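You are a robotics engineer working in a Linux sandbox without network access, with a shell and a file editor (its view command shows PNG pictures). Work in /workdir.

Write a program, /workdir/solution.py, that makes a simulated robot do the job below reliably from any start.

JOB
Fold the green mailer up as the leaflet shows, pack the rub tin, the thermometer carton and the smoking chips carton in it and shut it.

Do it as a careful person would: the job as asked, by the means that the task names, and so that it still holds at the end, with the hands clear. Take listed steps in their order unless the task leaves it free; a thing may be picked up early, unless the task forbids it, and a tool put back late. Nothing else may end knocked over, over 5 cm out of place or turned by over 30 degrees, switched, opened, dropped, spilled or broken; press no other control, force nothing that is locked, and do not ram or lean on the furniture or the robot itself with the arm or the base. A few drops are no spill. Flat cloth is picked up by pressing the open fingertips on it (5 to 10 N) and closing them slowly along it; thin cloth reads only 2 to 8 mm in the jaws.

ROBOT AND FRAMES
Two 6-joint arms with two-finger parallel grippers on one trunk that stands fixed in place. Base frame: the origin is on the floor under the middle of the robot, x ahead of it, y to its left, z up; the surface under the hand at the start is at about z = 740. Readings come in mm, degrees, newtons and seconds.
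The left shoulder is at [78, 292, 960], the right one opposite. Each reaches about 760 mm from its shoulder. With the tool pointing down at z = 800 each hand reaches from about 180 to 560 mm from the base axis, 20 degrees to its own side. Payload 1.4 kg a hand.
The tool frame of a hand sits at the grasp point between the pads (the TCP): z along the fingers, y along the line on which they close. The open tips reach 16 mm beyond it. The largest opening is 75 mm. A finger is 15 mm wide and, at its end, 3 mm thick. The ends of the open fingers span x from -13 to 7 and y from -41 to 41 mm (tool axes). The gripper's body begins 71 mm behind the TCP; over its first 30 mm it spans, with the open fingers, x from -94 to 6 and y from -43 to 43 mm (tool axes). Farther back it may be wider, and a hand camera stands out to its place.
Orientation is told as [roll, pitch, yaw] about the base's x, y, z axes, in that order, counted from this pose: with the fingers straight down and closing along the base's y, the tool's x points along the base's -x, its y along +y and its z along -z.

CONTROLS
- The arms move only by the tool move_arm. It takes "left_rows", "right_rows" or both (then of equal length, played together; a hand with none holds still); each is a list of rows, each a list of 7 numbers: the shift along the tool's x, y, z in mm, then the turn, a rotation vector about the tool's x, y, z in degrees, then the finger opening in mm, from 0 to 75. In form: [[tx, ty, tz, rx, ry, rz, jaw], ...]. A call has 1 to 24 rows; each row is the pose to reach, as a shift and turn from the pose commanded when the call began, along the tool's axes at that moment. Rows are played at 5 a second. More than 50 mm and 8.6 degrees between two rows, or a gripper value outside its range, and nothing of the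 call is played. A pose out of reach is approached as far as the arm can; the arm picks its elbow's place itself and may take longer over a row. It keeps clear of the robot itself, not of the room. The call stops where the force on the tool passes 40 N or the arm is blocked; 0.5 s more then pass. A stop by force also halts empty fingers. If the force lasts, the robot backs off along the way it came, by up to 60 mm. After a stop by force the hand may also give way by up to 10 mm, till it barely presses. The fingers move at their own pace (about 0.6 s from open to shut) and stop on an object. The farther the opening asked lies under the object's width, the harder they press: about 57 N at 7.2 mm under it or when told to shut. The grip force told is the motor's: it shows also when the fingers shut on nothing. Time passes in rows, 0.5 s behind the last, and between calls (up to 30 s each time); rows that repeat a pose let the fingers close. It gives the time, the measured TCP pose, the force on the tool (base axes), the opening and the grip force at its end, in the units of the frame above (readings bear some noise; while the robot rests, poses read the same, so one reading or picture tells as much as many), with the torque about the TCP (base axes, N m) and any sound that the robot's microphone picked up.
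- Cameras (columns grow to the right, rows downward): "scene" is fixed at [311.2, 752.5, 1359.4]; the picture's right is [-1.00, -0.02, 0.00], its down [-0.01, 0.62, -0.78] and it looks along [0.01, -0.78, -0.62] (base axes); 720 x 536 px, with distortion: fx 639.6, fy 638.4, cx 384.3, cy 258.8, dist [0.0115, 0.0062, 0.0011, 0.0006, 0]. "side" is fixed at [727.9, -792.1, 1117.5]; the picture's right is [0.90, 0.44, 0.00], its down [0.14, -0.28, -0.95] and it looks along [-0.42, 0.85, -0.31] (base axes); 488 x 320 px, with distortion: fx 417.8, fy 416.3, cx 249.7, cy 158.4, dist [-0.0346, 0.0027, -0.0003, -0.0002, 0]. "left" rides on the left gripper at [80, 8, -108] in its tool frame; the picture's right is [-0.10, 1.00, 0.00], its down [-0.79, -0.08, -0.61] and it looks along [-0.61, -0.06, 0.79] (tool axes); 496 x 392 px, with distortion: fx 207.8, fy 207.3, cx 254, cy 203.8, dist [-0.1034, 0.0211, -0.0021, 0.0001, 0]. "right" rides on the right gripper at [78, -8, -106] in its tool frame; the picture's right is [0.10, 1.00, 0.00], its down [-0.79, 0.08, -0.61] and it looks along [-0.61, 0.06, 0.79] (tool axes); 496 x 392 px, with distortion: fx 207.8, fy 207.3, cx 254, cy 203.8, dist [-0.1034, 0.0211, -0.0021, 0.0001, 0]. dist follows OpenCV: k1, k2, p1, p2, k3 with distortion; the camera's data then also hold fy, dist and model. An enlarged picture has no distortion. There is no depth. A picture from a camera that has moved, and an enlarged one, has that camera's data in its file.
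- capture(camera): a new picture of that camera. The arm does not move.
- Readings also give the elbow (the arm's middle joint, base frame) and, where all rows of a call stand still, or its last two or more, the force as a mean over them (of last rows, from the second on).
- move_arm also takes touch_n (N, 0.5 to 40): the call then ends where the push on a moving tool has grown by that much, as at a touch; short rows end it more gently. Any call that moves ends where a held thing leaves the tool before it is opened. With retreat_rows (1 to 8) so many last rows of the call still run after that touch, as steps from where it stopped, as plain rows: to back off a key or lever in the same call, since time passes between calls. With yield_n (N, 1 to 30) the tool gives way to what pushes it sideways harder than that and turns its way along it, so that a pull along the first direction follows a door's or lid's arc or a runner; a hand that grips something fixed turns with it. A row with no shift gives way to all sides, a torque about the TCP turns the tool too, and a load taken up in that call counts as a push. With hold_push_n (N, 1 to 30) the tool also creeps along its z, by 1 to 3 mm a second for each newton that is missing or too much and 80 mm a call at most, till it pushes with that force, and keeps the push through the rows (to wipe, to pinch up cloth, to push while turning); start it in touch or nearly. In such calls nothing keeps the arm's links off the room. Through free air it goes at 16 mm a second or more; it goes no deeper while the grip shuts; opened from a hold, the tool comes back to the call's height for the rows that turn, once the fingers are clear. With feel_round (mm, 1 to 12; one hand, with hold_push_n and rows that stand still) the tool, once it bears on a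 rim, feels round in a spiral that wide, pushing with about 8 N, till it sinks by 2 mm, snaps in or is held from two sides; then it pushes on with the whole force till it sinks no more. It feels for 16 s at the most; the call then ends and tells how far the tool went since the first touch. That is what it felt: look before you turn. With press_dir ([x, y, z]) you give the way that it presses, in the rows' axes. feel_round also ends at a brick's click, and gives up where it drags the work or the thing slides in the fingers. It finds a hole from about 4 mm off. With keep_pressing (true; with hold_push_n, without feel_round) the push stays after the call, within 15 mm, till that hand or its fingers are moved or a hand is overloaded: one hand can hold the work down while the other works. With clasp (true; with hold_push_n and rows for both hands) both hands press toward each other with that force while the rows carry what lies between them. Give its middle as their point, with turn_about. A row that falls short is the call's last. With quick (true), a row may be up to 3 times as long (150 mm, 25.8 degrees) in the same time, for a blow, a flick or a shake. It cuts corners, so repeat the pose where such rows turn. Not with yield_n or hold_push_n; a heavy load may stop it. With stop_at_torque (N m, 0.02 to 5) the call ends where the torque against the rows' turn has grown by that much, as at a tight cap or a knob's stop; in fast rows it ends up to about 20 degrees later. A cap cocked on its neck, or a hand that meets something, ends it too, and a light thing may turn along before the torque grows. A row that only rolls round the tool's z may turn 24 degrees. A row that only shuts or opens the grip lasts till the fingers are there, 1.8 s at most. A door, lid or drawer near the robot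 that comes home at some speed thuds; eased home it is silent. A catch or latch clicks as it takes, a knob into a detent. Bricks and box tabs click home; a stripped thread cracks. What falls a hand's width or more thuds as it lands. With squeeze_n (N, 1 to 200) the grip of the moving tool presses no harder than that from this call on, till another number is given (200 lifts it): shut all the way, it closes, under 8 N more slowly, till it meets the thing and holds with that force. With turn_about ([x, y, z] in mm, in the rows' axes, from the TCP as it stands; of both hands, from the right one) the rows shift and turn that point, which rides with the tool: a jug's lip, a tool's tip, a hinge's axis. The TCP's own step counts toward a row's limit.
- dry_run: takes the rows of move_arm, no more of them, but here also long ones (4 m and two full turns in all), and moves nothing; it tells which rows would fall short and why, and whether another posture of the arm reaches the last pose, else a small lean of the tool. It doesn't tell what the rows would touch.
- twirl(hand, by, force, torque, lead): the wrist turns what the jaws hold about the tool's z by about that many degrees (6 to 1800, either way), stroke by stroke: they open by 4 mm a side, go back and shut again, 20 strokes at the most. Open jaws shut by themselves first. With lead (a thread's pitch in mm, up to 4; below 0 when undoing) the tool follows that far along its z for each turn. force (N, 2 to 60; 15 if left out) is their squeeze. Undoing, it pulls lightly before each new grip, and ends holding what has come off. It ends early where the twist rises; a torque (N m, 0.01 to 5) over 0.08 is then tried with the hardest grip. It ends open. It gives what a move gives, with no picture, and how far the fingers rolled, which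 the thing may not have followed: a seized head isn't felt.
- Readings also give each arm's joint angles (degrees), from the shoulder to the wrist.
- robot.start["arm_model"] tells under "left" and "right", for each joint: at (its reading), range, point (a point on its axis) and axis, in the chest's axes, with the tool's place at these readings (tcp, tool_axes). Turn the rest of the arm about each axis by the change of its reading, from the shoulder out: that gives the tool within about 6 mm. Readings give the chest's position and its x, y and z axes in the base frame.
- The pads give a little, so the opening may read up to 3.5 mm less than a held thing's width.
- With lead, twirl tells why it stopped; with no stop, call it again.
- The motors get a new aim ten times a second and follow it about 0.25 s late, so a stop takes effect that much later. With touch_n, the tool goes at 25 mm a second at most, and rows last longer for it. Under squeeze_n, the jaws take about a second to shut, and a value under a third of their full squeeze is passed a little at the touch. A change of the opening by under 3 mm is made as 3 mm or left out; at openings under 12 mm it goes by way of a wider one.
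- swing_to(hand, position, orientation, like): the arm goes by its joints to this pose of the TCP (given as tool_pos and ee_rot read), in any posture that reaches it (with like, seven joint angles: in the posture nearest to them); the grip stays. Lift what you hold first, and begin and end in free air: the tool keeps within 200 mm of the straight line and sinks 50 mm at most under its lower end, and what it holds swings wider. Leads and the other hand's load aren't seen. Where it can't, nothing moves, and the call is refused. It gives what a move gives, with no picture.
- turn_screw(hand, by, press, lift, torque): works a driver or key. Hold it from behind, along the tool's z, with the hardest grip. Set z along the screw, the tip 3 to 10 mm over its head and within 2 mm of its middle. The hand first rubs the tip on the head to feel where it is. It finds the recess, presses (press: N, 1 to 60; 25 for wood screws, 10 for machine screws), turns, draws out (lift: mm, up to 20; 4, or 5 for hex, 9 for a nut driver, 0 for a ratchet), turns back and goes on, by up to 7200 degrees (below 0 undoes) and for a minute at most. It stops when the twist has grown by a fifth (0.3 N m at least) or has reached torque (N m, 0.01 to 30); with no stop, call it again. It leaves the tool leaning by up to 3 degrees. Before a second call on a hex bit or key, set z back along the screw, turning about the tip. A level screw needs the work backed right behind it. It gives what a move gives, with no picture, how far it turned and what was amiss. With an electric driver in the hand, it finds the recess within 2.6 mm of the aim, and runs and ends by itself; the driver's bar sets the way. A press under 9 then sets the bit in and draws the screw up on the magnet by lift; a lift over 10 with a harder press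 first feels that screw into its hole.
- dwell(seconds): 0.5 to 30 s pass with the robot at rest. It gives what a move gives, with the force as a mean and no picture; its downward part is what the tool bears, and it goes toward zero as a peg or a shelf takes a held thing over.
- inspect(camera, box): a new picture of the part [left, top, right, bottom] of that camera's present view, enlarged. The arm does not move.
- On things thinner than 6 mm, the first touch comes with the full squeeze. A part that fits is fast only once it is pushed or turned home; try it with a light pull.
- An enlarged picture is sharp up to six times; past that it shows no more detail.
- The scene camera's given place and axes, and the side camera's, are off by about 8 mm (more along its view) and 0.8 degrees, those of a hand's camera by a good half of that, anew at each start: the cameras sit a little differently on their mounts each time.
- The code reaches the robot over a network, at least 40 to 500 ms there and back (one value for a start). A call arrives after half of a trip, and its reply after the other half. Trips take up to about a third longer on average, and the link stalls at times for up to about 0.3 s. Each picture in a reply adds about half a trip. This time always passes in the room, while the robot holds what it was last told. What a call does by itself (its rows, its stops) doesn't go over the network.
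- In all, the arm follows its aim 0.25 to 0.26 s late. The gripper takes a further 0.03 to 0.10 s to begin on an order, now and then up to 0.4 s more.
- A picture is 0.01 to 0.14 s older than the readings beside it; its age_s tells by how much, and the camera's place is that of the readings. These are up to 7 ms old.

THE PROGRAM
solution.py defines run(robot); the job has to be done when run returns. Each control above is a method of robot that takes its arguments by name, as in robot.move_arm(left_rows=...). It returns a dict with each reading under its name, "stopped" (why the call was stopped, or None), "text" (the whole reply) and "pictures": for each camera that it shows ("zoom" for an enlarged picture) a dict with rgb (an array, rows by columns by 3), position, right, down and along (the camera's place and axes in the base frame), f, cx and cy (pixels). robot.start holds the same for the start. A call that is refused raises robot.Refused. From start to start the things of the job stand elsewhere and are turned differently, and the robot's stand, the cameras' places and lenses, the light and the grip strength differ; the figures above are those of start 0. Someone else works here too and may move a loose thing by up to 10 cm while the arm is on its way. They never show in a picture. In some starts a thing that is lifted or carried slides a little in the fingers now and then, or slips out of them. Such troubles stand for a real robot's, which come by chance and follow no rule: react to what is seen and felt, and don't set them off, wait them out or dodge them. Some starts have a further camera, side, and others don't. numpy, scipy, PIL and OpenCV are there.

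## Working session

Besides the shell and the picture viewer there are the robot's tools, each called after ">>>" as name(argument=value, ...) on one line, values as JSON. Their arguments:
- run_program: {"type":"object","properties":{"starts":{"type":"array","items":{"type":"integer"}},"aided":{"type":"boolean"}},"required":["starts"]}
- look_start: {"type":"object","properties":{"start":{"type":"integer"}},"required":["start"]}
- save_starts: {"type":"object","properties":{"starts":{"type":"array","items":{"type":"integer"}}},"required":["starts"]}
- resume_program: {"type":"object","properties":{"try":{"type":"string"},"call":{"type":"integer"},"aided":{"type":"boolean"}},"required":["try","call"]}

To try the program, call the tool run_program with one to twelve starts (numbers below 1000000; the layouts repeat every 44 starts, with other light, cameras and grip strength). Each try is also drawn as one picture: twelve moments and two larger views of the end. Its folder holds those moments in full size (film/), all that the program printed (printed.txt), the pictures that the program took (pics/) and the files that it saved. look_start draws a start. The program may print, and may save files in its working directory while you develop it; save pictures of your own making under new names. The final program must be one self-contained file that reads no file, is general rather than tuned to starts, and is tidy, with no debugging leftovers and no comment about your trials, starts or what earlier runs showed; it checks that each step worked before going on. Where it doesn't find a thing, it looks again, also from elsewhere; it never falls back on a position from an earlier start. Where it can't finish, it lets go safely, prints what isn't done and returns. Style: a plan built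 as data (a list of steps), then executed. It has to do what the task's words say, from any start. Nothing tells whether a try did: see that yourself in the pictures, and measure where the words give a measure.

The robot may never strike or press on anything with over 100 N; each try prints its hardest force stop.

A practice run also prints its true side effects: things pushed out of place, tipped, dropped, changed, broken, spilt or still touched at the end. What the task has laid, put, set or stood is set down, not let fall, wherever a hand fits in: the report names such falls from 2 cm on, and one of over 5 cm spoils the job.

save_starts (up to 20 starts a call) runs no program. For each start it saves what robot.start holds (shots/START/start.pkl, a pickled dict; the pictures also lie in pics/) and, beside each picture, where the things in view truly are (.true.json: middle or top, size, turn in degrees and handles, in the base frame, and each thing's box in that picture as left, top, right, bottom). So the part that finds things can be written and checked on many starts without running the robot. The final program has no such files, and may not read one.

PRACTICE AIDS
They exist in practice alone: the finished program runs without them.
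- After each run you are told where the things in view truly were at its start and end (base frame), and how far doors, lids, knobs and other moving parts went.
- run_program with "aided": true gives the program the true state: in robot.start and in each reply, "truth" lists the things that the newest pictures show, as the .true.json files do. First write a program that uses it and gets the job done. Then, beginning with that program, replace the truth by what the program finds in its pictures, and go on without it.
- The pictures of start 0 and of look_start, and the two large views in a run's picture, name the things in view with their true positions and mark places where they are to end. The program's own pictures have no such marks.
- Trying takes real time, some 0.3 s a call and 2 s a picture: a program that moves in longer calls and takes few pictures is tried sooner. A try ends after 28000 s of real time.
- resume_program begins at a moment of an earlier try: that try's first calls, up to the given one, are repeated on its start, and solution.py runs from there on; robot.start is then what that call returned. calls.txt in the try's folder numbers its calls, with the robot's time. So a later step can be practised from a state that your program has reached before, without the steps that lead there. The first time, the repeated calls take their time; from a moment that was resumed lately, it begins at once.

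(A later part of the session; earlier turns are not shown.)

```bash
cd /workdir && cat p/f_fold.py
```

```text
# ---------------------------------------------------------------- bringing the mailer to its place

# Places for the box's middle: the best x for the arms, and the depth needed between it and the leaflet.
FLAT_PLACE, BACK_PLACE, WORK_PLACE = (372, 315), (382, 240), (430, 0)


def place_for(rig, place):
    return on_table(min(place[0], rig.free_to - place[1]), 0, -90)


def is_at(rig, goal, distance, angle):
    return all(np.less(apart(rig.box, goal), (distance, angle)))


def sliding_path(rig, goal):
    """Places of the blank from here to the goal, turning about its middle and keeping off the leaflet."""
    start, end = apply(rig.box, BLANK_MIDDLE), apply(goal, BLANK_MIDDLE)
    turn = wrapped(yaw_of(goal) - yaw_of(rig.box))
    limit = max(rig.free_to - 15, *(apply(B, BLANK_RIM)[:, 0].max() for B in (rig.box, goal)))
    count = int(max(np.linalg.norm(end - start) / 14, abs(turn) / 4)) + 1
    path = []
    for t in np.linspace(0, 1, count + 1):
        B = pose(start + t * (end - start), rot("z", yaw_of(rig.box) + t * turn)) @ pose(-BLANK_MIDDLE, np.eye(3))
        path.append(shifted(B, [min(0, limit - apply(B, BLANK_RIM)[:, 0].max()), 0, 0]))
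    return path


def sliding_tilt(hand, point):
    return np.clip((from_shoulder(hand, point)[0] - 400) / 5, 0, 35)


def sliding_axes(rig, hand, point):
    """The hand leans off the walls once they stand, and else as its reach needs."""
    if walls_begun(rig):
        return aimed(-115 * HANDS[hand], 33, -90 * HANDS[hand])
    return aimed(from_shoulder(hand, point)[1], sliding_tilt(hand, point), 0)


def walls_begun(rig):
    return max(rig.angles.get("front", 0), rig.angles.get("back", 0)) > 5


def choose_stroke(rig, path):
    """The two points of the blank that the hands can take farthest along the path, and how far that is."""
    if walls_begun(rig):
        spots = np.array([(-210, 0, 5.0), (210, 0, 5.0)])
    else:
        outline = BLANK.astype(np.float32)
        spots = np.array([(x, y, 5.0) for x in np.arange(-210.0, 211, 35) for y in np.arange(-90.0, 270, 30)
                          if cv2.pointPolygonTest(outline, (x, y), True) > 27])
    places = np.array([apply(B, spots) for B in path[:17]])
    fine = {hand: np.array([[p[0] > 285 + 1.3 * sliding_tilt(hand, p) and from_shoulder(hand, p)[0] < 585
                             and s * p[1] > -110 for p in points] for points in places])
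            for hand, s in HANDS.items()}
    gap = places[:, :, None, 1] - places[:, None, :, 1]
    steps = np.cumprod(fine["left"][:, :, None] & fine["right"][:, None] & (gap > 150), 0).sum(0)
    off_middle = np.linalg.norm((spots[:, None] + spots) / 2 - BLANK_MIDDLE, axis=2)
    merit = 100 * steps + np.minimum(gap[0], 260) / 4 - off_middle / 4
    left, right = np.unravel_index(merit.argmax(), merit.shape)
    return {"left": places[:steps[left, right], left], "right": places[:steps[left, right], right]}


def carried_along(before, after):
    """The motion on the table that takes a pair of points to another."""
    (x0, y0, _), (x1, y1, _) = before[1] - before[0], after[1] - after[0]
    R = rot("z", np.degrees(np.arctan2(y1, x1) - np.arctan2(y0, x0)))
    return pose((np.mean(after, 0) - R @ np.mean(before, 0)) * [1, 1, 0], R)


def slide(rig, place):
    """Slides and turns the blank under a fingertip of each hand to its place for the next fold."""
    goal = place_for(rig, place)
    for _ in range(16):
        rig.look(*HANDS, "scene", slack=(15, 5), **{name: 3 for name in ("front", "back") if name in rig.angles})
        if is_at(rig, goal, 11, 3.5):
            return
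        path = sliding_path(rig, goal)
        tracks = choose_stroke(rig, path)
        if len(tracks["left"]) < 2:
            raise Trouble("the hands do not reach the blank")
        ways = {hand: [rig.from_base(placed(point, sliding_axes(rig, hand, point))) for point in track]
                for hand, track in tracks.items()}
        rig.move(**{hand: way[0].moved(0, 0, 110) for hand, way in ways.items()}, jaw=0, squeeze_n=20)
        ends = drag(rig, 7.5, **ways)
        lift(rig, *HANDS, up=110)
        rig.move(**rig.goal, jaw=75, hold=3)
        rig.box = carried_along([tracks[hand][0] for hand in HANDS], [ends[hand] for hand in HANDS]) @ rig.box
    raise Trouble("the blank does not slide to its place")


# ---------------------------------------------------------------- the front and the back wall

ACROSS_FLAP = np.array([[0, 0, -1.0], [-1, 0, 0], [0, 1, 0]])  # fingers in a panel's plane, from its right


def on_flap(angles, flap, x, y, slant, back_off=0.0):
    """The fingers on both faces of a flap, reaching in from the right at a slant."""
    F = frames(angles)[flap]
    R = F[:3, :3] @ rot("z", slant) @ ACROSS_FLAP
    return placed(apply(F, [x, y, 1.5]) - back_off * R[:, 2], R)


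@dataclass
class Handle:
    """The light flap by which a flat wall is taken off the table, and how the right hand works on it."""
    flap: str
    crease: float  # X of its crease
    edge: tuple  # the middle of its outer edge
    lean: float  # of the hand that pinches it up
    roll: float
    slant: float  # of the hand that grips it


HANDLES = {"back": Handle("right_wing", 82, (144.2, 182), lean=30, roll=30, slant=-8),
           "front": Handle("right_front_ear", 90, (137.5, -82), lean=18, roll=25, slant=-29)}


def hold_flat(rig):
    """The left hand holds the blank's left side down with both fingertips."""
    press(rig, 26, left=placed([-215, 0, 5], leaning(33, 0, 0), HEEL).opened(66))


def let_flat_go(rig):
    lift(rig, "left")
    park(rig, "left")


def follow_hold(rig, hand_before, box_before):
    """The blank goes where the soft arm that holds it gives way to."""
    hand = rig.tool("left")
    R = rot("z", 1.15 * rotvec(hand[:3, :3] @ hand_before[:3, :3].T)[2])
    x, y, _ = apply(hand, HEEL) + R @ (box_before[:3, 3] - apply(hand_before, HEEL))
    rig.box = pose([x, y, TABLE], R @ box_before[:3, :3])


def pinch_up(rig, handle):
    """Bends a flat flap up: one fingertip presses beside its crease, the other bears on its edge, and the hand rolls."""
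    outer, inner = np.array([6.5, -37.5, 16]), np.array([6.5, 39, 16])

    def axes(roll):
        return rot("y", -roll) @ leaning(0, handle.lean, 90) @ rot("z", 4)

    def over(height):
        return placed([*handle.edge, height], axes(-5), outer).moved(3, 0, 0)

    def rolled(roll, newtons, outer_share=0.0, inward=0.0):
        return replace(placed([*foot, 5], axes(roll), inner), force=np.array([-inward, 0, -newtons]),
                       at=inner + outer_share * (outer - inner))

    def slope(way):
        return np.degrees(np.arcsin(way.T[2, :3] @ (outer - inner) / 76.5))

    rig.go("right", [over(70), over(14)], jaw=75, hold=3)
    rig.look("right", pivot=outer, slack=(10, 3))
    rig.exactly("right", over(8), axes=(1, 1, 0))
    rig.go("right", over(0).pressing(2), step=4, hold=1)
    rig.go("right", replace(over(0).moved(-3, 0, 0), force=np.array([-4.5, 0, -2])), step=4, hold=2)
    foot = apply(rig.now("right").T, inner)[:2]
    rig.go("right", [rolled(-3, newtons, 0.5, 2) for newtons in (4, 12)], step=4, hold=1)
    level = slope(rig.now("right")) - slope(rolled(0, 0))
    rig.go("right", rolled(level, 25, 0.11), step=10, hold=2)
    rig.go("right", rig.goal["right"], jaw=handle.edge[0] - handle.crease - 12, squeeze_n=6, hold=3)
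    rig.go("right", [rolled(level + roll, 24) for roll in np.linspace(3, handle.roll, 6)], hold=1)
    #D trace(rig, "pinched", "right")
    rig.go("right", rolled(level + handle.roll, 6), jaw=75, hold=1)
    rig.go("right", rolled(level + handle.roll - 4, 0).moved(10, 0, 25), step=15)


def lift_wall(rig, wall):
    """Slides a finger under the wall's bent flap, grips the flap and swings the wall up by it."""
    handle = HANDLES[wall]

    def at(angle, back_off=0.0):
        return on_flap({wall: angle, handle.flap: 30}, handle.flap, handle.crease + 24, handle.edge[1],
                       handle.slant, back_off)

    low = at(0).moved(0, 0, 6)  # the lower of the parted fingers skims the table
    rig.go("right", [low.moved(65, 0, 80), low.moved(55, 0, 12)], jaw=36, hold=3)
    rig.look("right", slack=(8, 3), **{handle.flap: 4})
    rig.exactly("right", low.moved(50, 0, 2))
    rig.go("right", [low.moved(30, 0, 0), low.moved(-8, 0, 0), at(0).moved(-4, 0, 0).opened(22)], step=10, hold=1)
    #D trace(rig, "under", "right")
    rig.go("right", at(0), jaw=0, squeeze_n=30, hold=4)
    #D trace(rig, "gripped", "right")
    rig.go("right", [replace(at(angle), force=on_panel({wall: angle}, wall, 0, 0)[1])
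                     for angle in np.linspace(0, 56, 11)[1:]], hold=2)
    #D trace(rig, "lifted", "right")
    rig.go("right", [at(angle) for angle in np.linspace(56, 20, 6)[1:]])
    rig.go("right", at(20), jaw=36, hold=2)
    rig.go("right", [at(20, 45), at(20, 45).moved(25, 0, 60)])
    rig.angles.update({wall: 16, handle.flap: 12})


def start_wall(rig, wall):
    """Gives a flat wall its first bend, so that a finger can get behind it. The left hand stays on the blank."""
    handle = HANDLES[wall]
    park(rig, *HANDS)
    if rig.angles.get(wall, 0) < 8:
        rig.look(*HANDS, back=3, lid=2)
    hold_flat(rig)
    for _ in range(7):
        rig.look("right", "scene", guesses=({}, {wall: 0}, {wall: 25}), lid=3, **{"back": 3, wall: 8, handle.flap: 8})
        if rig.angles[wall] > 8:
            return
        if rig.angles[handle.flap] < 6:
            pinch_up(rig, handle)
            rig.angles[handle.flap] = 6
        else:
            lift_wall(rig, wall)
        park(rig, "right")
    raise Trouble(f"the {wall} wall does not come off the table")


def behind_lid(angle, radius=195, x=52):
    """The shut fingers, reaching in from the right, behind the back wall and lid at this angle."""
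    heading, tilt, spin = keyed(angle, [(13, 155, 60, 75), (70, 162, 60, 90), (90, 165, 60, 110),
                                        (130, 171, 45, 150), (170, 178, 30, 178)])
    c, s = cs(angle)
    R = aimed(heading, tilt, spin)
    gap = 6 + 22 * max(0, -R[:, 2] @ [0, -s, c]) / abs(R[0, 2])
    return placed([x, 51.5 + radius * c + gap * s, max(7, 1.5 + radius * s - gap * c)], R)


def lid_elevation(rig):
    """The angle about the back crease at which the lid's flap is, sag included."""
    _, y, z = on_panel(rig.angles, "tuck", 0, 246.5)[0]
    return np.degrees(np.arctan2(z, y - 51.5))


def look_behind_lid(rig):
    elevation = lid_elevation(rig)
    rig.go("right", [placed([190, 110, 80 + elevation], aimed(160, 60, 75)),
                     behind_lid(max(10, elevation - 5), x=150)], jaw=0, squeeze_n=20, hold=3)
    back = rig.angles["back"]
    rig.look("right", "scene", guesses=({}, {"back": back - 8}, {"back": back + 8}), back=6, lid=3, tuck=2)


def swing_lid(rig, top):
    """Swings the back wall up by a finger behind the lid's flap."""
    before = rig.tool("left"), rig.box
    start = max(2.5, lid_elevation(rig) - 10)
    rig.go("right", [behind_lid(start + 3.5, x=105), behind_lid(start, x=100), behind_lid(start, x=60)], step=12)
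    angles = np.arange(top, start + 4, -7)[::-1]
    for part in np.array_split(angles, len(angles) // 7 + 1):
        rig.go("right", [behind_lid(a, x=np.interp(a, [10, 40], [60, 48])) for a in part], step=20, hold=1)
        follow_hold(rig, *before)
    #D trace(rig, "swung", "right")


def start_back_wall(rig):
    """Bends the back wall half way up, which takes the lid well off the table."""
    start_wall(rig, "back")
    look_behind_lid(rig)
    swing_lid(rig, 120)
    rig.go("right", [behind_lid(a, x=48) for a in range(110, 45, -10)] + [behind_lid(48, x=175)], step=25)
    park(rig, "right")
    rig.look("right", "scene", guesses=({"back": 52}, {"back": 35}, {}), back=10, lid=4, tuck=2, right_wing=5)
    if rig.angles["back"] < 35:
        raise Trouble("the back wall fell back")
    let_flat_go(rig)


def start_front_wall(rig):
    start_wall(rig, "front")
    let_flat_go(rig)


def bear_down(rig, s, effort):
    """Overbends the back (s = 1) or front wall (s = -1) under the finger, since the crease springs back.

    The effort is the angle to go to; what it has over 170 degrees is made up by holding on for longer.
    """
    start = rig.now("right")
    origin = apply(start.T, HEEL)
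    radius = np.hypot(s * origin[1] - 51.5, origin[2] - 1.5)
    for force in np.arange(4, 27, 1.5):
        _, y, z = apply(rig.now("right").T, HEEL)
        angle = np.degrees(np.arctan2(max(0, z - 1.5), s * y - 51.5))
        if angle > min(effort, 173) - 1.5:
            break
        along, across = cs(min(158, angle + 4, effort - 4))
        push = np.array([0, -0.7 * s * across, along])
        point = [origin[0], s * (51.5 + radius * along), 1.5 + radius * across]
        rig.go("right", replace(placed(point, start.T[:3, :3], HEEL), force=force * push / np.linalg.norm(push)),
               step=8, hold=1)
    rig.wait(np.clip(1.5 * (effort - angle), 1, 30))
    #D trace(rig, f"bear {effort:.0f} a={angle:.0f} f={force}", "right")
    rig.go("right", rig.now("right"), step=10)


def set_wall(rig, wall, overbend, upright):
    """Overbends a wall, a little more each time, until it stands by itself at the angle upright."""
    park(rig, *HANDS)
    rig.look(*HANDS, "scene", guesses=({}, {wall: 55}, {wall: 80}), front=5, back=5, lid=3)
    if rig.angles[wall] > upright - 3:
        return
    hold_flat(rig)
    ears = {f"{side}_{wall}_ear": 10 for side in HANDS}
    guesses = [{wall: angle, **dict.fromkeys(ears, bend)}
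               for angle, bend in ((80, -10), (90, -25), (100, -45), (55, 0))]
    effort = 155
    for _ in range(6):
        overbend(rig, effort)
        park(rig, "right")
        rig.look("right", "scene", guesses=guesses, lid=4, **{"front": 3, "back": 3, wall: 8}, **ears)
        if rig.angles[wall] > upright - 3:
            break
        effort += min(20, (upright - rig.angles[wall]) / 0.6)
    let_flat_go(rig)
    if rig.angles[wall] < upright - 8:
        raise Trouble(f"the {wall} wall does not stay up")


def overbend_back(rig, effort):
    look_behind_lid(rig)
    swing_lid(rig, 130)
    rig.go("right", [behind_lid(128, 160, 48), behind_lid(130, 125, 45), behind_lid(135, 80, 40)], step=15, hold=1)
    bear_down(rig, 1, effort)
    rig.go("right", [behind_lid(a, 90, 45) for a in (140, 125, 110)]
           + [behind_lid(100, 150), behind_lid(90), behind_lid(75), behind_lid(75, x=175)], step=25)


def before_front(angle, push=0.0):
    """The fingers against the front wall's edge, and from 65 degrees on against its face."""
    c, s = cs(angle)
    outward, normal = np.array([0, -c, s]), np.array([0, s, c])
    over = 15 * np.clip((angle - 65) / 15, 0, 1)
    way = placed(np.array([-10, -51.5, 1.5]) + (71.5 - over) * outward - 1.5 * normal,
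                 leaning(-28, np.interp(angle, [10, 90], [22, 15]), 180), np.array([3, -3.8, 2 + over]))
    return replace(way, force=push * normal - np.interp(angle, [30, 70], [1.5, 0]) * outward)


def overbend_front(rig, effort):
    def apart_from_wall():
        return before_front(np.clip(rig.angles["front"], 17, 60)).pressing(0).moved(0, -16, -2)

    rig.go("right", [apart_from_wall().moved(40, -10, 90), apart_from_wall().moved(0, 0, 20)],
           jaw=0, squeeze_n=20, hold=3)
    rig.look("right", front=2, back=3)
    rig.exactly("right", apart_from_wall())
    start = rig.angles["front"]
    rig.go("right", [before_front(a, np.clip(0.5 + 0.1 * (a - start), 0, 3.4))
                     for a in np.arange(130, np.clip(start, 15, 60), -6)[::-1]], step=10, hold=1)
    bear_down(rig, -1, effort)
    rig.go("right", [before_front(a).pressing(0) for a in np.linspace(135, 70, 6)], step=15)
    rig.go("right", placed([60, -85, 120], leaning(-28, 15, 180), HEEL))


# ---------------------------------------------------------------- the ears and the side walls

def grip(rig, hand, way, approach, squeeze):
    """Comes in with the fingers apart and shuts them on the card. Ways are the right hand's."""
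    rig.as_right(hand, [way.moved(*approach), way], jaw=40, hold=1)
    rig.as_right(hand, way, jaw=0, squeeze_n=squeeze, hold=3)


def on_front_wall(angle):
    point = on_panel({"front": angle}, "front", 50, -98, 1.5)[0]
    return placed(point, leaning(-30, 90 - angle, 180))


def clamp_front(rig, hand, newtons):
    """Grips the front wall upright, brings the box to the working place by it, and holds it down."""
    grip(rig, hand, on_front_wall(rig.angles["front"]), (0, 0, 60), 25)
    upright = on_front_wall(90)
    rig.as_right(hand, upright, step=6)
    rig.angles["front"] = 90
    if not is_at(rig, place_for(rig, WORK_PLACE), 8, 2.5):
        rig.box = place_for(rig, WORK_PLACE)
        rig.as_right(hand, upright, step=10, turn=3, hold=2)
    rig.as_right(hand, upright.pressing(newtons), step=6, hold=1)


def unclamp(rig, hand):
    here = rig.now(hand)
    rig.go(hand, [rig.goal[hand].pressing(0)], step=8)
    rig.go(hand, rig.goal[hand], jaw=30, hold=2)
    rig.go(hand, rig.goal[hand].moved(*(-45 * here.T[:3, 2] + 35 * UP)))
    park(rig, hand)


def centre_box(rig):
    """Brings the box back to the working place if it has wandered off."""
    if not is_at(rig, place_for(rig, WORK_PLACE), 18, 5):
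        clamp_front(rig, "right", 0)
        unclamp(rig, "right")
        rig.look(*HANDS, front=3, back=3, lid=3)


def against_ear(wall, wall_angle, angle, push=0.0, gap=0.0, radius=38):
    """The shut fingers low on the outer face of a right ear."""
    if wall == "back":
        y, downward = 78, push * np.interp(angle, [30, 90], [0, 0.3])
        R = aimed(*keyed(angle, [(0, 178, 58, 100), (70, 165, 57, 80), (170, 130, 56, 48)]))
    else:
        y, downward = -69.5, 0
        R = aimed(*keyed(angle, [(0, 120, 32, 18), (70, 150, 26, 18), (170, 200, 20, 18)]))
    ear = f"right_{wall}_ear"
    point, normal = on_panel({wall: wall_angle, ear: angle}, ear, 90 + radius, y)
    facing = np.tanh(3 * normal @ R)
    way = placed(point - gap * normal, R, np.array([0.5 + 6 * facing[0], 3.3 * facing[1], 17.5]))
    return replace(way, force=push * normal - downward * UP)


def push_ear(rig, hand, wall):
    """Pushes an ear round nearly flat onto its wall; it springs back to a right angle."""
    ear, wall_angle = f"{hand}_{wall}_ear", rig.angles[wall]
    start = rig.angles[ear] - (0 if rig.angles[ear] < 10 else 10)

    def at(angle, **options):
        pushed_back = np.interp(angle, [60, 120, 170], [0, 9, 13]) * (wall == "back")
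        return against_ear(wall, np.interp(angle, [0, 60], [wall_angle, 88]) - pushed_back, angle, **options)

    if wall == "back":
        before = [placed([200, 20, 90], aimed(165, 45, 85)), at(min(start, 0), gap=18, radius=80).moved(0, 0, 10)]
        after = placed([160, 5, 40], aimed(165, 55, 80))
    else:
        before = [placed([170, -50, 100], aimed(150, 25, 30)), at(min(start, 0), gap=18).moved(0, 0, 55)]
        after = at(62, gap=3).moved(0, 0, 70)
    rig.as_right(hand, before + [at(min(start, 0), gap=18)], jaw=0, squeeze_n=20, hold=1)
    rig.as_right(hand, [at(a, push=np.interp(a, [100, 150], [2.3, 3]) * (a >= start))
                        for a in np.arange(168, min(start, 0) - 5, -10)[::-1]], step=10, hold=2)
    #D trace(rig, "ear", hand)
    rig.as_right(hand, [at(a) for a in np.linspace(168, 70, 7)], step=15)
    rig.as_right(hand, after)
    rig.angles[ear] = 86


def fold_ears(rig, hand):
    """Folds in both ears of one side while the other hand holds the front wall."""
    holder = OTHER[hand]
    park(rig, *HANDS)
    rig.look(*HANDS, front=4, back=4, lid=3)
    clamp_front(rig, holder, 18)
    ears = {wall: f"{hand}_{wall}_ear" for wall in ("back", "front")}
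    guesses = [{ear: angle for ear in ears.values()} for angle in (-10, -35)] + [{}]
    for _ in range(4):
        rig.look(hand, guesses=guesses, back=5, lid=3, **{ear: 10 for ear in ears.values()})
        open_ears = [wall for wall, ear in ears.items() if rig.angles[ear] < 68]
        if not open_ears:
            unclamp(rig, holder)
            return
        guesses = [{}] + [{ears[wall]: rig.angles[ears[wall]]} for wall in open_ears]
        for wall in open_ears:
            push_ear(rig, hand, wall)
        park(rig, hand)
    raise Trouble(f"the {hand} ears do not stay in")


def straighten_back(rig):
    """Folding its ears leaves the back wall leaning out. A finger behind the lid brings it upright again."""
    park(rig, *HANDS)
    for top in (106, 114, 122, None):
        rig.look(*HANDS, "scene", guesses=({}, {"back": 76}), front=3, back=6, lid=3)
        if rig.angles["back"] > 86:
            return
        if top is None:
            raise Trouble("the back wall does not stay upright")
        clamp_front(rig, "left", 16)
        start = lid_elevation(rig) - 10
        rig.go("right", [behind_lid(start, x=170), behind_lid(start, x=55)], jaw=0, squeeze_n=20)
        rig.go("right", [behind_lid(angle) for angle in np.linspace(start, top, 7)], step=20, hold=5)
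        #D trace(rig, "nudged", "right")
        rig.go("right", [behind_lid(95), behind_lid(80), behind_lid(80, x=175)], step=25)
        park(rig, "right")
        unclamp(rig, "left")
        rig.angles["back"] = 90


# stage: outer wall's angle, inner wall's bend, place of the finger on it, the hand's two leans, opening
ROLL = [(0, 5, 4, 49, 60, 0, 0), (1, 16, 12, 49, 58, 0, 0), (2, 35, 15, 49, 52, 6, 0),
        (3, 60, 15, 48, 42, 15, 0), (4, 86, 17, 48, 32, 25, 40), (5, 90, 52, 48, 24, 32, 72),
        (6, 90, 92, 49, 16, 32, 0), (7, 90, 120, 51, 7, 32, 0), (8, 90, 145, 53, 0, 32, 0),
        (9, 90, 165, 55, -5, 32, 0), (10, 90, 180, 57, -7, 32, 0)]


def rolling(stage):
    """The leading finger carries the inner wall up and over; the trailing one then backs the outer wall."""
    outer, bend, radius, tilt, lean, jaw = keyed(stage, ROLL)

    def direction(angle):
        return np.array([cs(angle)[0], 0, cs(angle)[1]])

    along, normal = direction(outer + bend), direction(outer + bend + 90)
    point = np.array([93.2, -5, 1.5]) + 71.1 * direction(outer) + 7 * direction(outer + bend / 3) + radius * along
    point -= normal * (1.5 + (69.3 - radius) * np.tan(np.radians(max(0, 90 - tilt - outer - bend))))
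    if stage > 5:
        span = 94.7 + np.interp(stage, [5, 6, 7], [30, 4, -2]) - point[0]
        c, s = cs(tilt)
        jaw = min(72, span / c if tilt > 0 else span * c - (72 - point[2]) * s)
    R = rot("y", tilt) @ leaning(0, lean, 90)
    at = np.array([np.interp(stage, [1, 4], [0.5, 5]), jaw / 2 + 1.7 + 1.7 * np.tanh(3 * normal @ R[:, 1]), 17.5])
    if stage <= 6:
        force = np.interp(stage, [3, 5], [1.6, 2.5]) * normal + np.interp(stage, [2, 3, 5, 6], [-1.5, 0, 0, 1]) * along
    else:
        force = np.array([np.interp(stage, [6, 8], [-1, 0]), 0, -3.5])
    return replace(placed(point, R, at), force=force, jaw=jaw)


def get_under_side(rig, hand):
    """The holding hand tips the box, so that this hand's fingers can slide under the flat side."""
    holder = OTHER[hand]
    edge = np.array([-93.0 * HANDS[holder], 0, 0])
    level = replace(rig.now(holder), T=rig.goal[holder].T)

    def tipped(angle):
        return replace(level, T=turned(rot("y", -angle * HANDS[holder]), edge) @ level.T)

    def flat_hand(x, z):
        return placed([x, 0, z], rot("z", -10) @ leaning(-60, 0, 90))

    rig.go(holder, [level, tipped(4.5), tipped(9)], step=8)
    rig.as_right(hand, [flat_hand(275, 90), flat_hand(265, 12)], jaw=0, squeeze_n=40, hold=1)
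    #D trace(rig, "tipped", hand)
    rig.as_right(hand, flat_hand(220, 9), step=15, hold=1)
    held = replace(level, at=apply(inv(level.T), edge + [0, -50, 0]))
    rig.go(holder, [tipped(4.5), level, held.pressing(14)], step=8, hold=1)


def take_curled_side(rig, hand, outer, bend):
    """Takes a side that has sprung back between the fingers and stands it up. Gives the stage of the roll."""
    stage = np.interp(bend, [key[2] for key in ROLL[6:]], [key[0] for key in ROLL[6:]])
    way = rolling(stage).pressing(0)

    def at(angle):
        return replace(way, T=turned(rot("y", 90 - angle), np.array([93.2, 0, 1.5])) @ way.T)

    wide = at(outer).opened(min(75, way.jaw + 24))
    rig.as_right(hand, [wide.moved(*(-60 * wide.T[:3, 2])), wide], step=20, hold=1)
    rig.as_right(hand, [at(angle) for angle in np.linspace(outer, 90, 6)], step=10, hold=1)
    return stage


def seat_tab(rig, hand, clicks):
    """Squeezes the rolled side flat and presses it down, harder each time, till its tab has clicked home."""
    here = replace(rig.now(hand), at=rig.goal[hand].at)
    for squeeze, push in ((8, 12), (14, 20), (22, 28)):
        rig.go(hand, here, jaw=0, squeeze_n=squeeze, hold=5)
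        rig.go(hand, here.pressing(push), step=5, hold=2)
        #D trace(rig, f"seat {push}", hand)
        if rig.clicks > clicks:
            break
    rig.go(hand, here, step=8)
    rig.go(hand, here, jaw=40, hold=2)
    rig.go(hand, here.moved(0, -30, 90))
    return rig.clicks > clicks


def roll_side(rig, hand):
    """Raises a side's outer wall and rolls its inner wall over the ears, till the tab sits in its slot."""
    holder = OTHER[hand]
    outer, ridge, inner = creases = [f"{hand}_{part}" for part in ("outer", "ridge", "inner")]
    shapes = [dict(zip(creases, angles))
              for angles in ((90, 82, 98), (0, 0, 0), (45, 10, 10), (35, 50, 60), (70, 60, 50))]
    park(rig, *HANDS)
    rig.look(*HANDS, "scene", guesses=shapes if outer in rig.angles else ({},),
             front=4, back=4, lid=3, **dict.fromkeys(creases, 8))
    if rig.angles["back"] < 85:
        straighten_back(rig)
    clamp_front(rig, holder, 14)
    rig.look(hand, slack=(6, 3), front=2, back=2, **dict.fromkeys(creases, 2))
    clicks, stage = rig.clicks, 0
    if rig.angles[ridge] + rig.angles[inner] > 60:
        stage = take_curled_side(rig, hand, rig.angles[outer], rig.angles[ridge] + rig.angles[inner])
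    else:
        get_under_side(rig, hand)
    for part in np.array_split(np.linspace(stage, 10, 31)[1:], 3):
        rig.as_right(hand, [rolling(stage) for stage in part], step=14, hold=1)
        #D trace(rig, f"roll {part[-1]:.0f}", hand)
    locked = seat_tab(rig, hand, clicks)
    park(rig, hand)
    unclamp(rig, holder)
    if not locked:
        raise Trouble(f"the {hand} side did not lock")
    rig.angles.update(shapes[0])
```

```bash
cd /workdir && cat p/g_lid.py
```

```text
# ---------------------------------------------------------------- the lid

def look_at_lid(rig, guesses=({},), **free):
    park(rig, *HANDS)
    rig.look(*HANDS, *rig.fixed, guesses=guesses, slack=(12, 4), **{"back": 2, "lid": 4, "tuck": 4, **free})


def bend_tuck(rig):
    """Gives the lid's front flap a first bend. Bent more, it would no longer hold the lid shut."""
    look_at_lid(rig, ({}, {"tuck": 36}), tuck=8)
    if rig.angles["tuck"] > 24:
        return
    centre_box(rig)
    angles = dict(rig.angles)

    def at(tuck, newtons=0.0, back_off=0.0):
        back, lid = keyed(tuck, [(0, angles["back"], angles["lid"]), (60, 86, -2)])
        way = on_flap({"back": back, "lid": lid, "tuck": tuck}, "tuck", 48, 262.2, 24).moved(back_off, 0, 0)
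        return replace(way, force=newtons * np.array([0, 0.35, -1]))

    start = angles["tuck"]
    rig.as_right("left", [at(start, back_off=55), at(start)], jaw=40, hold=1)
    rig.as_right("left", at(start), jaw=0, squeeze_n=25, hold=3)
    rig.as_right("left", [at(a, np.interp(a, [0, 15], [2, 5])) for a in np.linspace(start, 82, 12)], hold=1)
    #D trace(rig, "bent", "left")
    rig.as_right("left", [at(a, np.interp(a, [42, 82], [0, 5])) for a in np.linspace(82, 42, 7)])
    rig.as_right("left", at(42), jaw=40, hold=2)
    rig.as_right("left", at(42, back_off=55))
    rig.angles["tuck"] = 38
    look_at_lid(rig, ({}, {"tuck": 10}), tuck=8)
    if rig.angles["tuck"] < 24:
        raise Trouble("the lid's flap did not take the bend")


WINGS = [f"{hand}_wing" for hand in HANDS]


def astride_wing(angles, wing, push=0.0, gap=0.0):
    """One finger on the wing's outer face; the other comes up behind the lid as the wing folds over."""
    point, normal = on_panel({**angles, "right_wing": wing}, "right_wing", 125, 168)
    point = point - (1.5 + gap) * normal
    lid = frames(angles)["lid"]
    height = apply(inv(lid), point)[2]
    jaw = np.clip(height + np.interp(wing, [90, 120, 170], [12, 3, -2]), 7, 58) if wing >= 90 else 56
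    R = lid[:3, :3] @ rot("x", -90) @ aimed(180, 78, 180)
    way = placed(point, R, np.array([0.5, -np.sign(R[1, 1]) * (jaw / 2 + 1.6), 17]))
    return replace(way, force=np.array([-push, 0, -0.3 * push]), jaw=jaw)


def start_wings(rig):
    """Bends both of the lid's wings forward at once, so that the box stays where it is."""
    look_at_lid(rig, ({}, dict.fromkeys(WINGS, 45)), **dict.fromkeys(WINGS, 8))
    if min(rig.angles[wing] for wing in WINGS) > 28:
        return
    centre_box(rig)
    angles = dict(rig.angles)

    def at(share, back_off=0.0):
        """Each hand, this share of the way from its wing's present angle to 94 degrees."""
        return {hand: for_hand(hand, on_flap({**angles, "right_wing": angles[wing] * (1 - share) + 94 * share},
                                             "right_wing", 122, 176, 20, back_off))
                for hand, wing in zip(HANDS, WINGS)}

    def through(shares, newtons):
        rig.move(**{hand: [at(share)[hand].pressing(newtons) for share in shares] for hand in HANDS}, hold=1)

    rig.move(**at(0, 60), jaw=40)
    rig.move(**at(0), hold=1)
    rig.move(**at(0), jaw=0, squeeze_n=20, hold=3)
    through(np.linspace(0, 1, 14), 1)
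    #D trace(rig, "bent", *HANDS)
    through(np.linspace(1, 0.5, 7), 0)
    rig.move(**at(0.5), jaw=30, hold=2)
    rig.move(**at(0.5, 50))
    rig.angles.update(dict.fromkeys(WINGS, 45))
    look_at_lid(rig, ({}, *({wing: 0} for wing in WINGS)), **dict.fromkeys(WINGS, 8))
    if min(rig.angles[wing] for wing in WINGS) < 28:
        raise Trouble("a wing did not take the bend")


def finish_wings(rig):
    """Squeezes both wings over onto the lid; they spring back to a right angle."""
    for seconds in (3, 15, 30, None):
        look_at_lid(rig, ({}, dict.fromkeys(WINGS, 45), dict.fromkeys(WINGS, 85)), **dict.fromkeys(WINGS, 8))
        start = min(rig.angles[wing] for wing in WINGS)
        if start > 82:
            return
        if seconds is None:
            raise Trouble("the wings do not stay in")
        centre_box(rig)
        rig.both(astride_wing(rig.angles, start).moved(45, 0, 14), hold=3)
        rig.look(*HANDS, lid=4, **dict.fromkeys(WINGS, 6))
        angles = dict(rig.angles)
        rig.both(astride_wing(angles, start, gap=6), squeeze_n=15, hold=1)
        for first, last in ((start, 90), (90, 130), (130, 165)):
            rig.both([astride_wing(angles, a, np.interp(a, [46, 90, 130, 150, 170], [0, 2.8, 3.5, 3, 0]))
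                      for a in np.linspace(first, last, 6)], step=10, hold=2)
        rig.wait(seconds)
        #D trace(rig, "wings", *HANDS)
        rig.both([astride_wing(angles, a) for a in np.linspace(160, 90, 6)]
                 + [astride_wing(angles, 90).moved(70, 0, 21)], step=15)
        rig.angles.update(dict.fromkeys(WINGS, 88))


def on_tuck(angles, lid, tuck, lean, jaw):
    """The front finger on the flap's outer face, with the rear finger behind the lid."""
    point = on_panel({**angles, "lid": lid, "tuck": tuck}, "tuck", 0, 269.2)[0]
    R = leaning(-35, lean, 180)
    side = -np.sign(R[1, 1]) * (jaw / 2 + np.interp(lid + tuck, [70, 130], [2, 0]))
    return placed(point, R, np.array([5, side, 17.5])).opened(jaw)


def over_corner(angles, lid, depth, jaw):
    """The rear finger flat on the lid, this far from the flap's crease; the front finger holds the flap in."""
    point = on_panel({**angles, "lid": lid}, "lid", 0, 222.2 - depth)[0]
    R = leaning(-35, lid, 180)
    return placed(point, R, np.array([5, np.sign(R[1, 1]) * (jaw / 2 + 0.3), 17.5])).opened(jaw)


def on_lid(angles, lid):
    """A fingertip of the left hand on the lid."""
    point = on_panel({**angles, "lid": lid}, "lid", -48, 192.2)[0]
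    return placed(point + 2.5 * UP, leaning(25, 10, 0), TIP + 1.5 * UP)


def take_lid(rig):
    """Wedges the lid's corner between the right fingers, the flap bent in. Gives the depth of the grip."""
    angles = dict(rig.angles)
    lid, tuck = angles["lid"], angles["tuck"]
    near = on_tuck(angles, lid, tuck - 12, 16, 72)
    rig.go("right", [near.moved(110, 0, 35), near.moved(0, 3, 25), near], squeeze_n=15, hold=1)
    # stage: lid, flap, the hand's lean, push, its direction, opening
    keys = [(0, lid, tuck, 16, 0, -30, 72), (1, lid + 4, tuck + 15, 14, 2, -22, 72),
            (2, lid + 6, max(80, tuck + 20), 10, 3, -4, 68), (3, lid + 6, 104, 6, 3, 2, 60)]
    ways = []
    for stage in np.linspace(0, 3, 10):
        lid_now, tuck_now, lean, push, direction, jaw = keyed(stage, keys)
        c, s = cs(direction)
        ways.append(replace(on_tuck(angles, lid_now, tuck_now, lean, jaw), force=push * np.array([0, s, -c])))
    rig.go("right", ways, step=10, hold=2)
    #D trace(rig, "push", "right")
    depth = 16.5
    rig.go("right", over_corner(angles, lid + 7, depth - 4, 52).pressing(3), step=5)
    for _ in range(4):
        way = over_corner(angles, lid + 7, depth, 45).pressing(3)
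        rig.go("right", way, step=4, hold=2)
        _, y, z = apply(rig.now("right").T, way.at)
        lack = 22.5 - (99.7 - np.hypot(y - 51.5, z - 72.5))
        if abs(lack) < 1.5:
            break
        depth += np.clip(lack, -6, 6)
    rig.go("right", over_corner(angles, lid + 7, depth, 41).pressing(3), hold=2)
    #D trace(rig, f"wedge {depth:.0f}", "right")
    rig.angles.update(lid=lid + 7, tuck=120)
    return depth


def shut_lid(rig):
    """Turns the lid down with its flap held in, and presses it home with the other hand."""
    look_at_lid(rig, tuck=8, **dict.fromkeys(WINGS, 5))
    centre_box(rig)
    depth = take_lid(rig)
    rig.look("left", *rig.fixed, lid=5, tuck=8)
    for first, last in ((rig.angles["lid"], 33), (33, 55)):
        rig.go("right", [over_corner(rig.angles, a, depth, 41).pressing(np.interp(a, [10, 25], [3, 4]))
                         for a in np.linspace(first, last, 6)], step=8, hold=2)
        #D trace(rig, f"turn {last}", "right")
    rig.angles["lid"] = 60
    rig.look("left", *rig.fixed, slack=(10, 3), lid=6, tuck=8)
    angles, lid = dict(rig.angles), rig.angles["lid"]
    rig.go("left", [on_lid(angles, lid).moved(0, 0, 45), on_lid(angles, lid).moved(0, 0, 6)], jaw=0, hold=1)
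    rig.go("left", on_lid(angles, max(lid, 61)).pressing(4), step=4, hold=2)
    #D trace(rig, "second", "left")
    off = -2 * frames(angles)["lid"][:3, 2]
    rig.go("right", [over_corner(angles, lid, d, jaw).moved(*off) for d, jaw in ((14, 44), (4, 46), (-12, 46))],
           step=8, hold=1)
    #D trace(rig, "let go", "left")
    rig.go("right", over_corner(angles, lid, -12, 50).moved(60, -30, 50))
    park(rig, "right")
    for angle, newtons in ((75, 4), (86, 5), (90, 10)):
        rig.go("left", on_lid(angles, angle).pressing(newtons), step=6, hold=1)
    #D trace(rig, "pressed", "left")
    rig.wait(25)
    lift(rig, "left", up=90)
    rig.angles.update(lid=90, tuck=90)
    look_at_lid(rig, ({}, {"lid": 75}, {"lid": 55, "tuck": 70}), lid=8)
    if rig.angles["lid"] < 85:
        raise Trouble("the lid does not stay shut")
```

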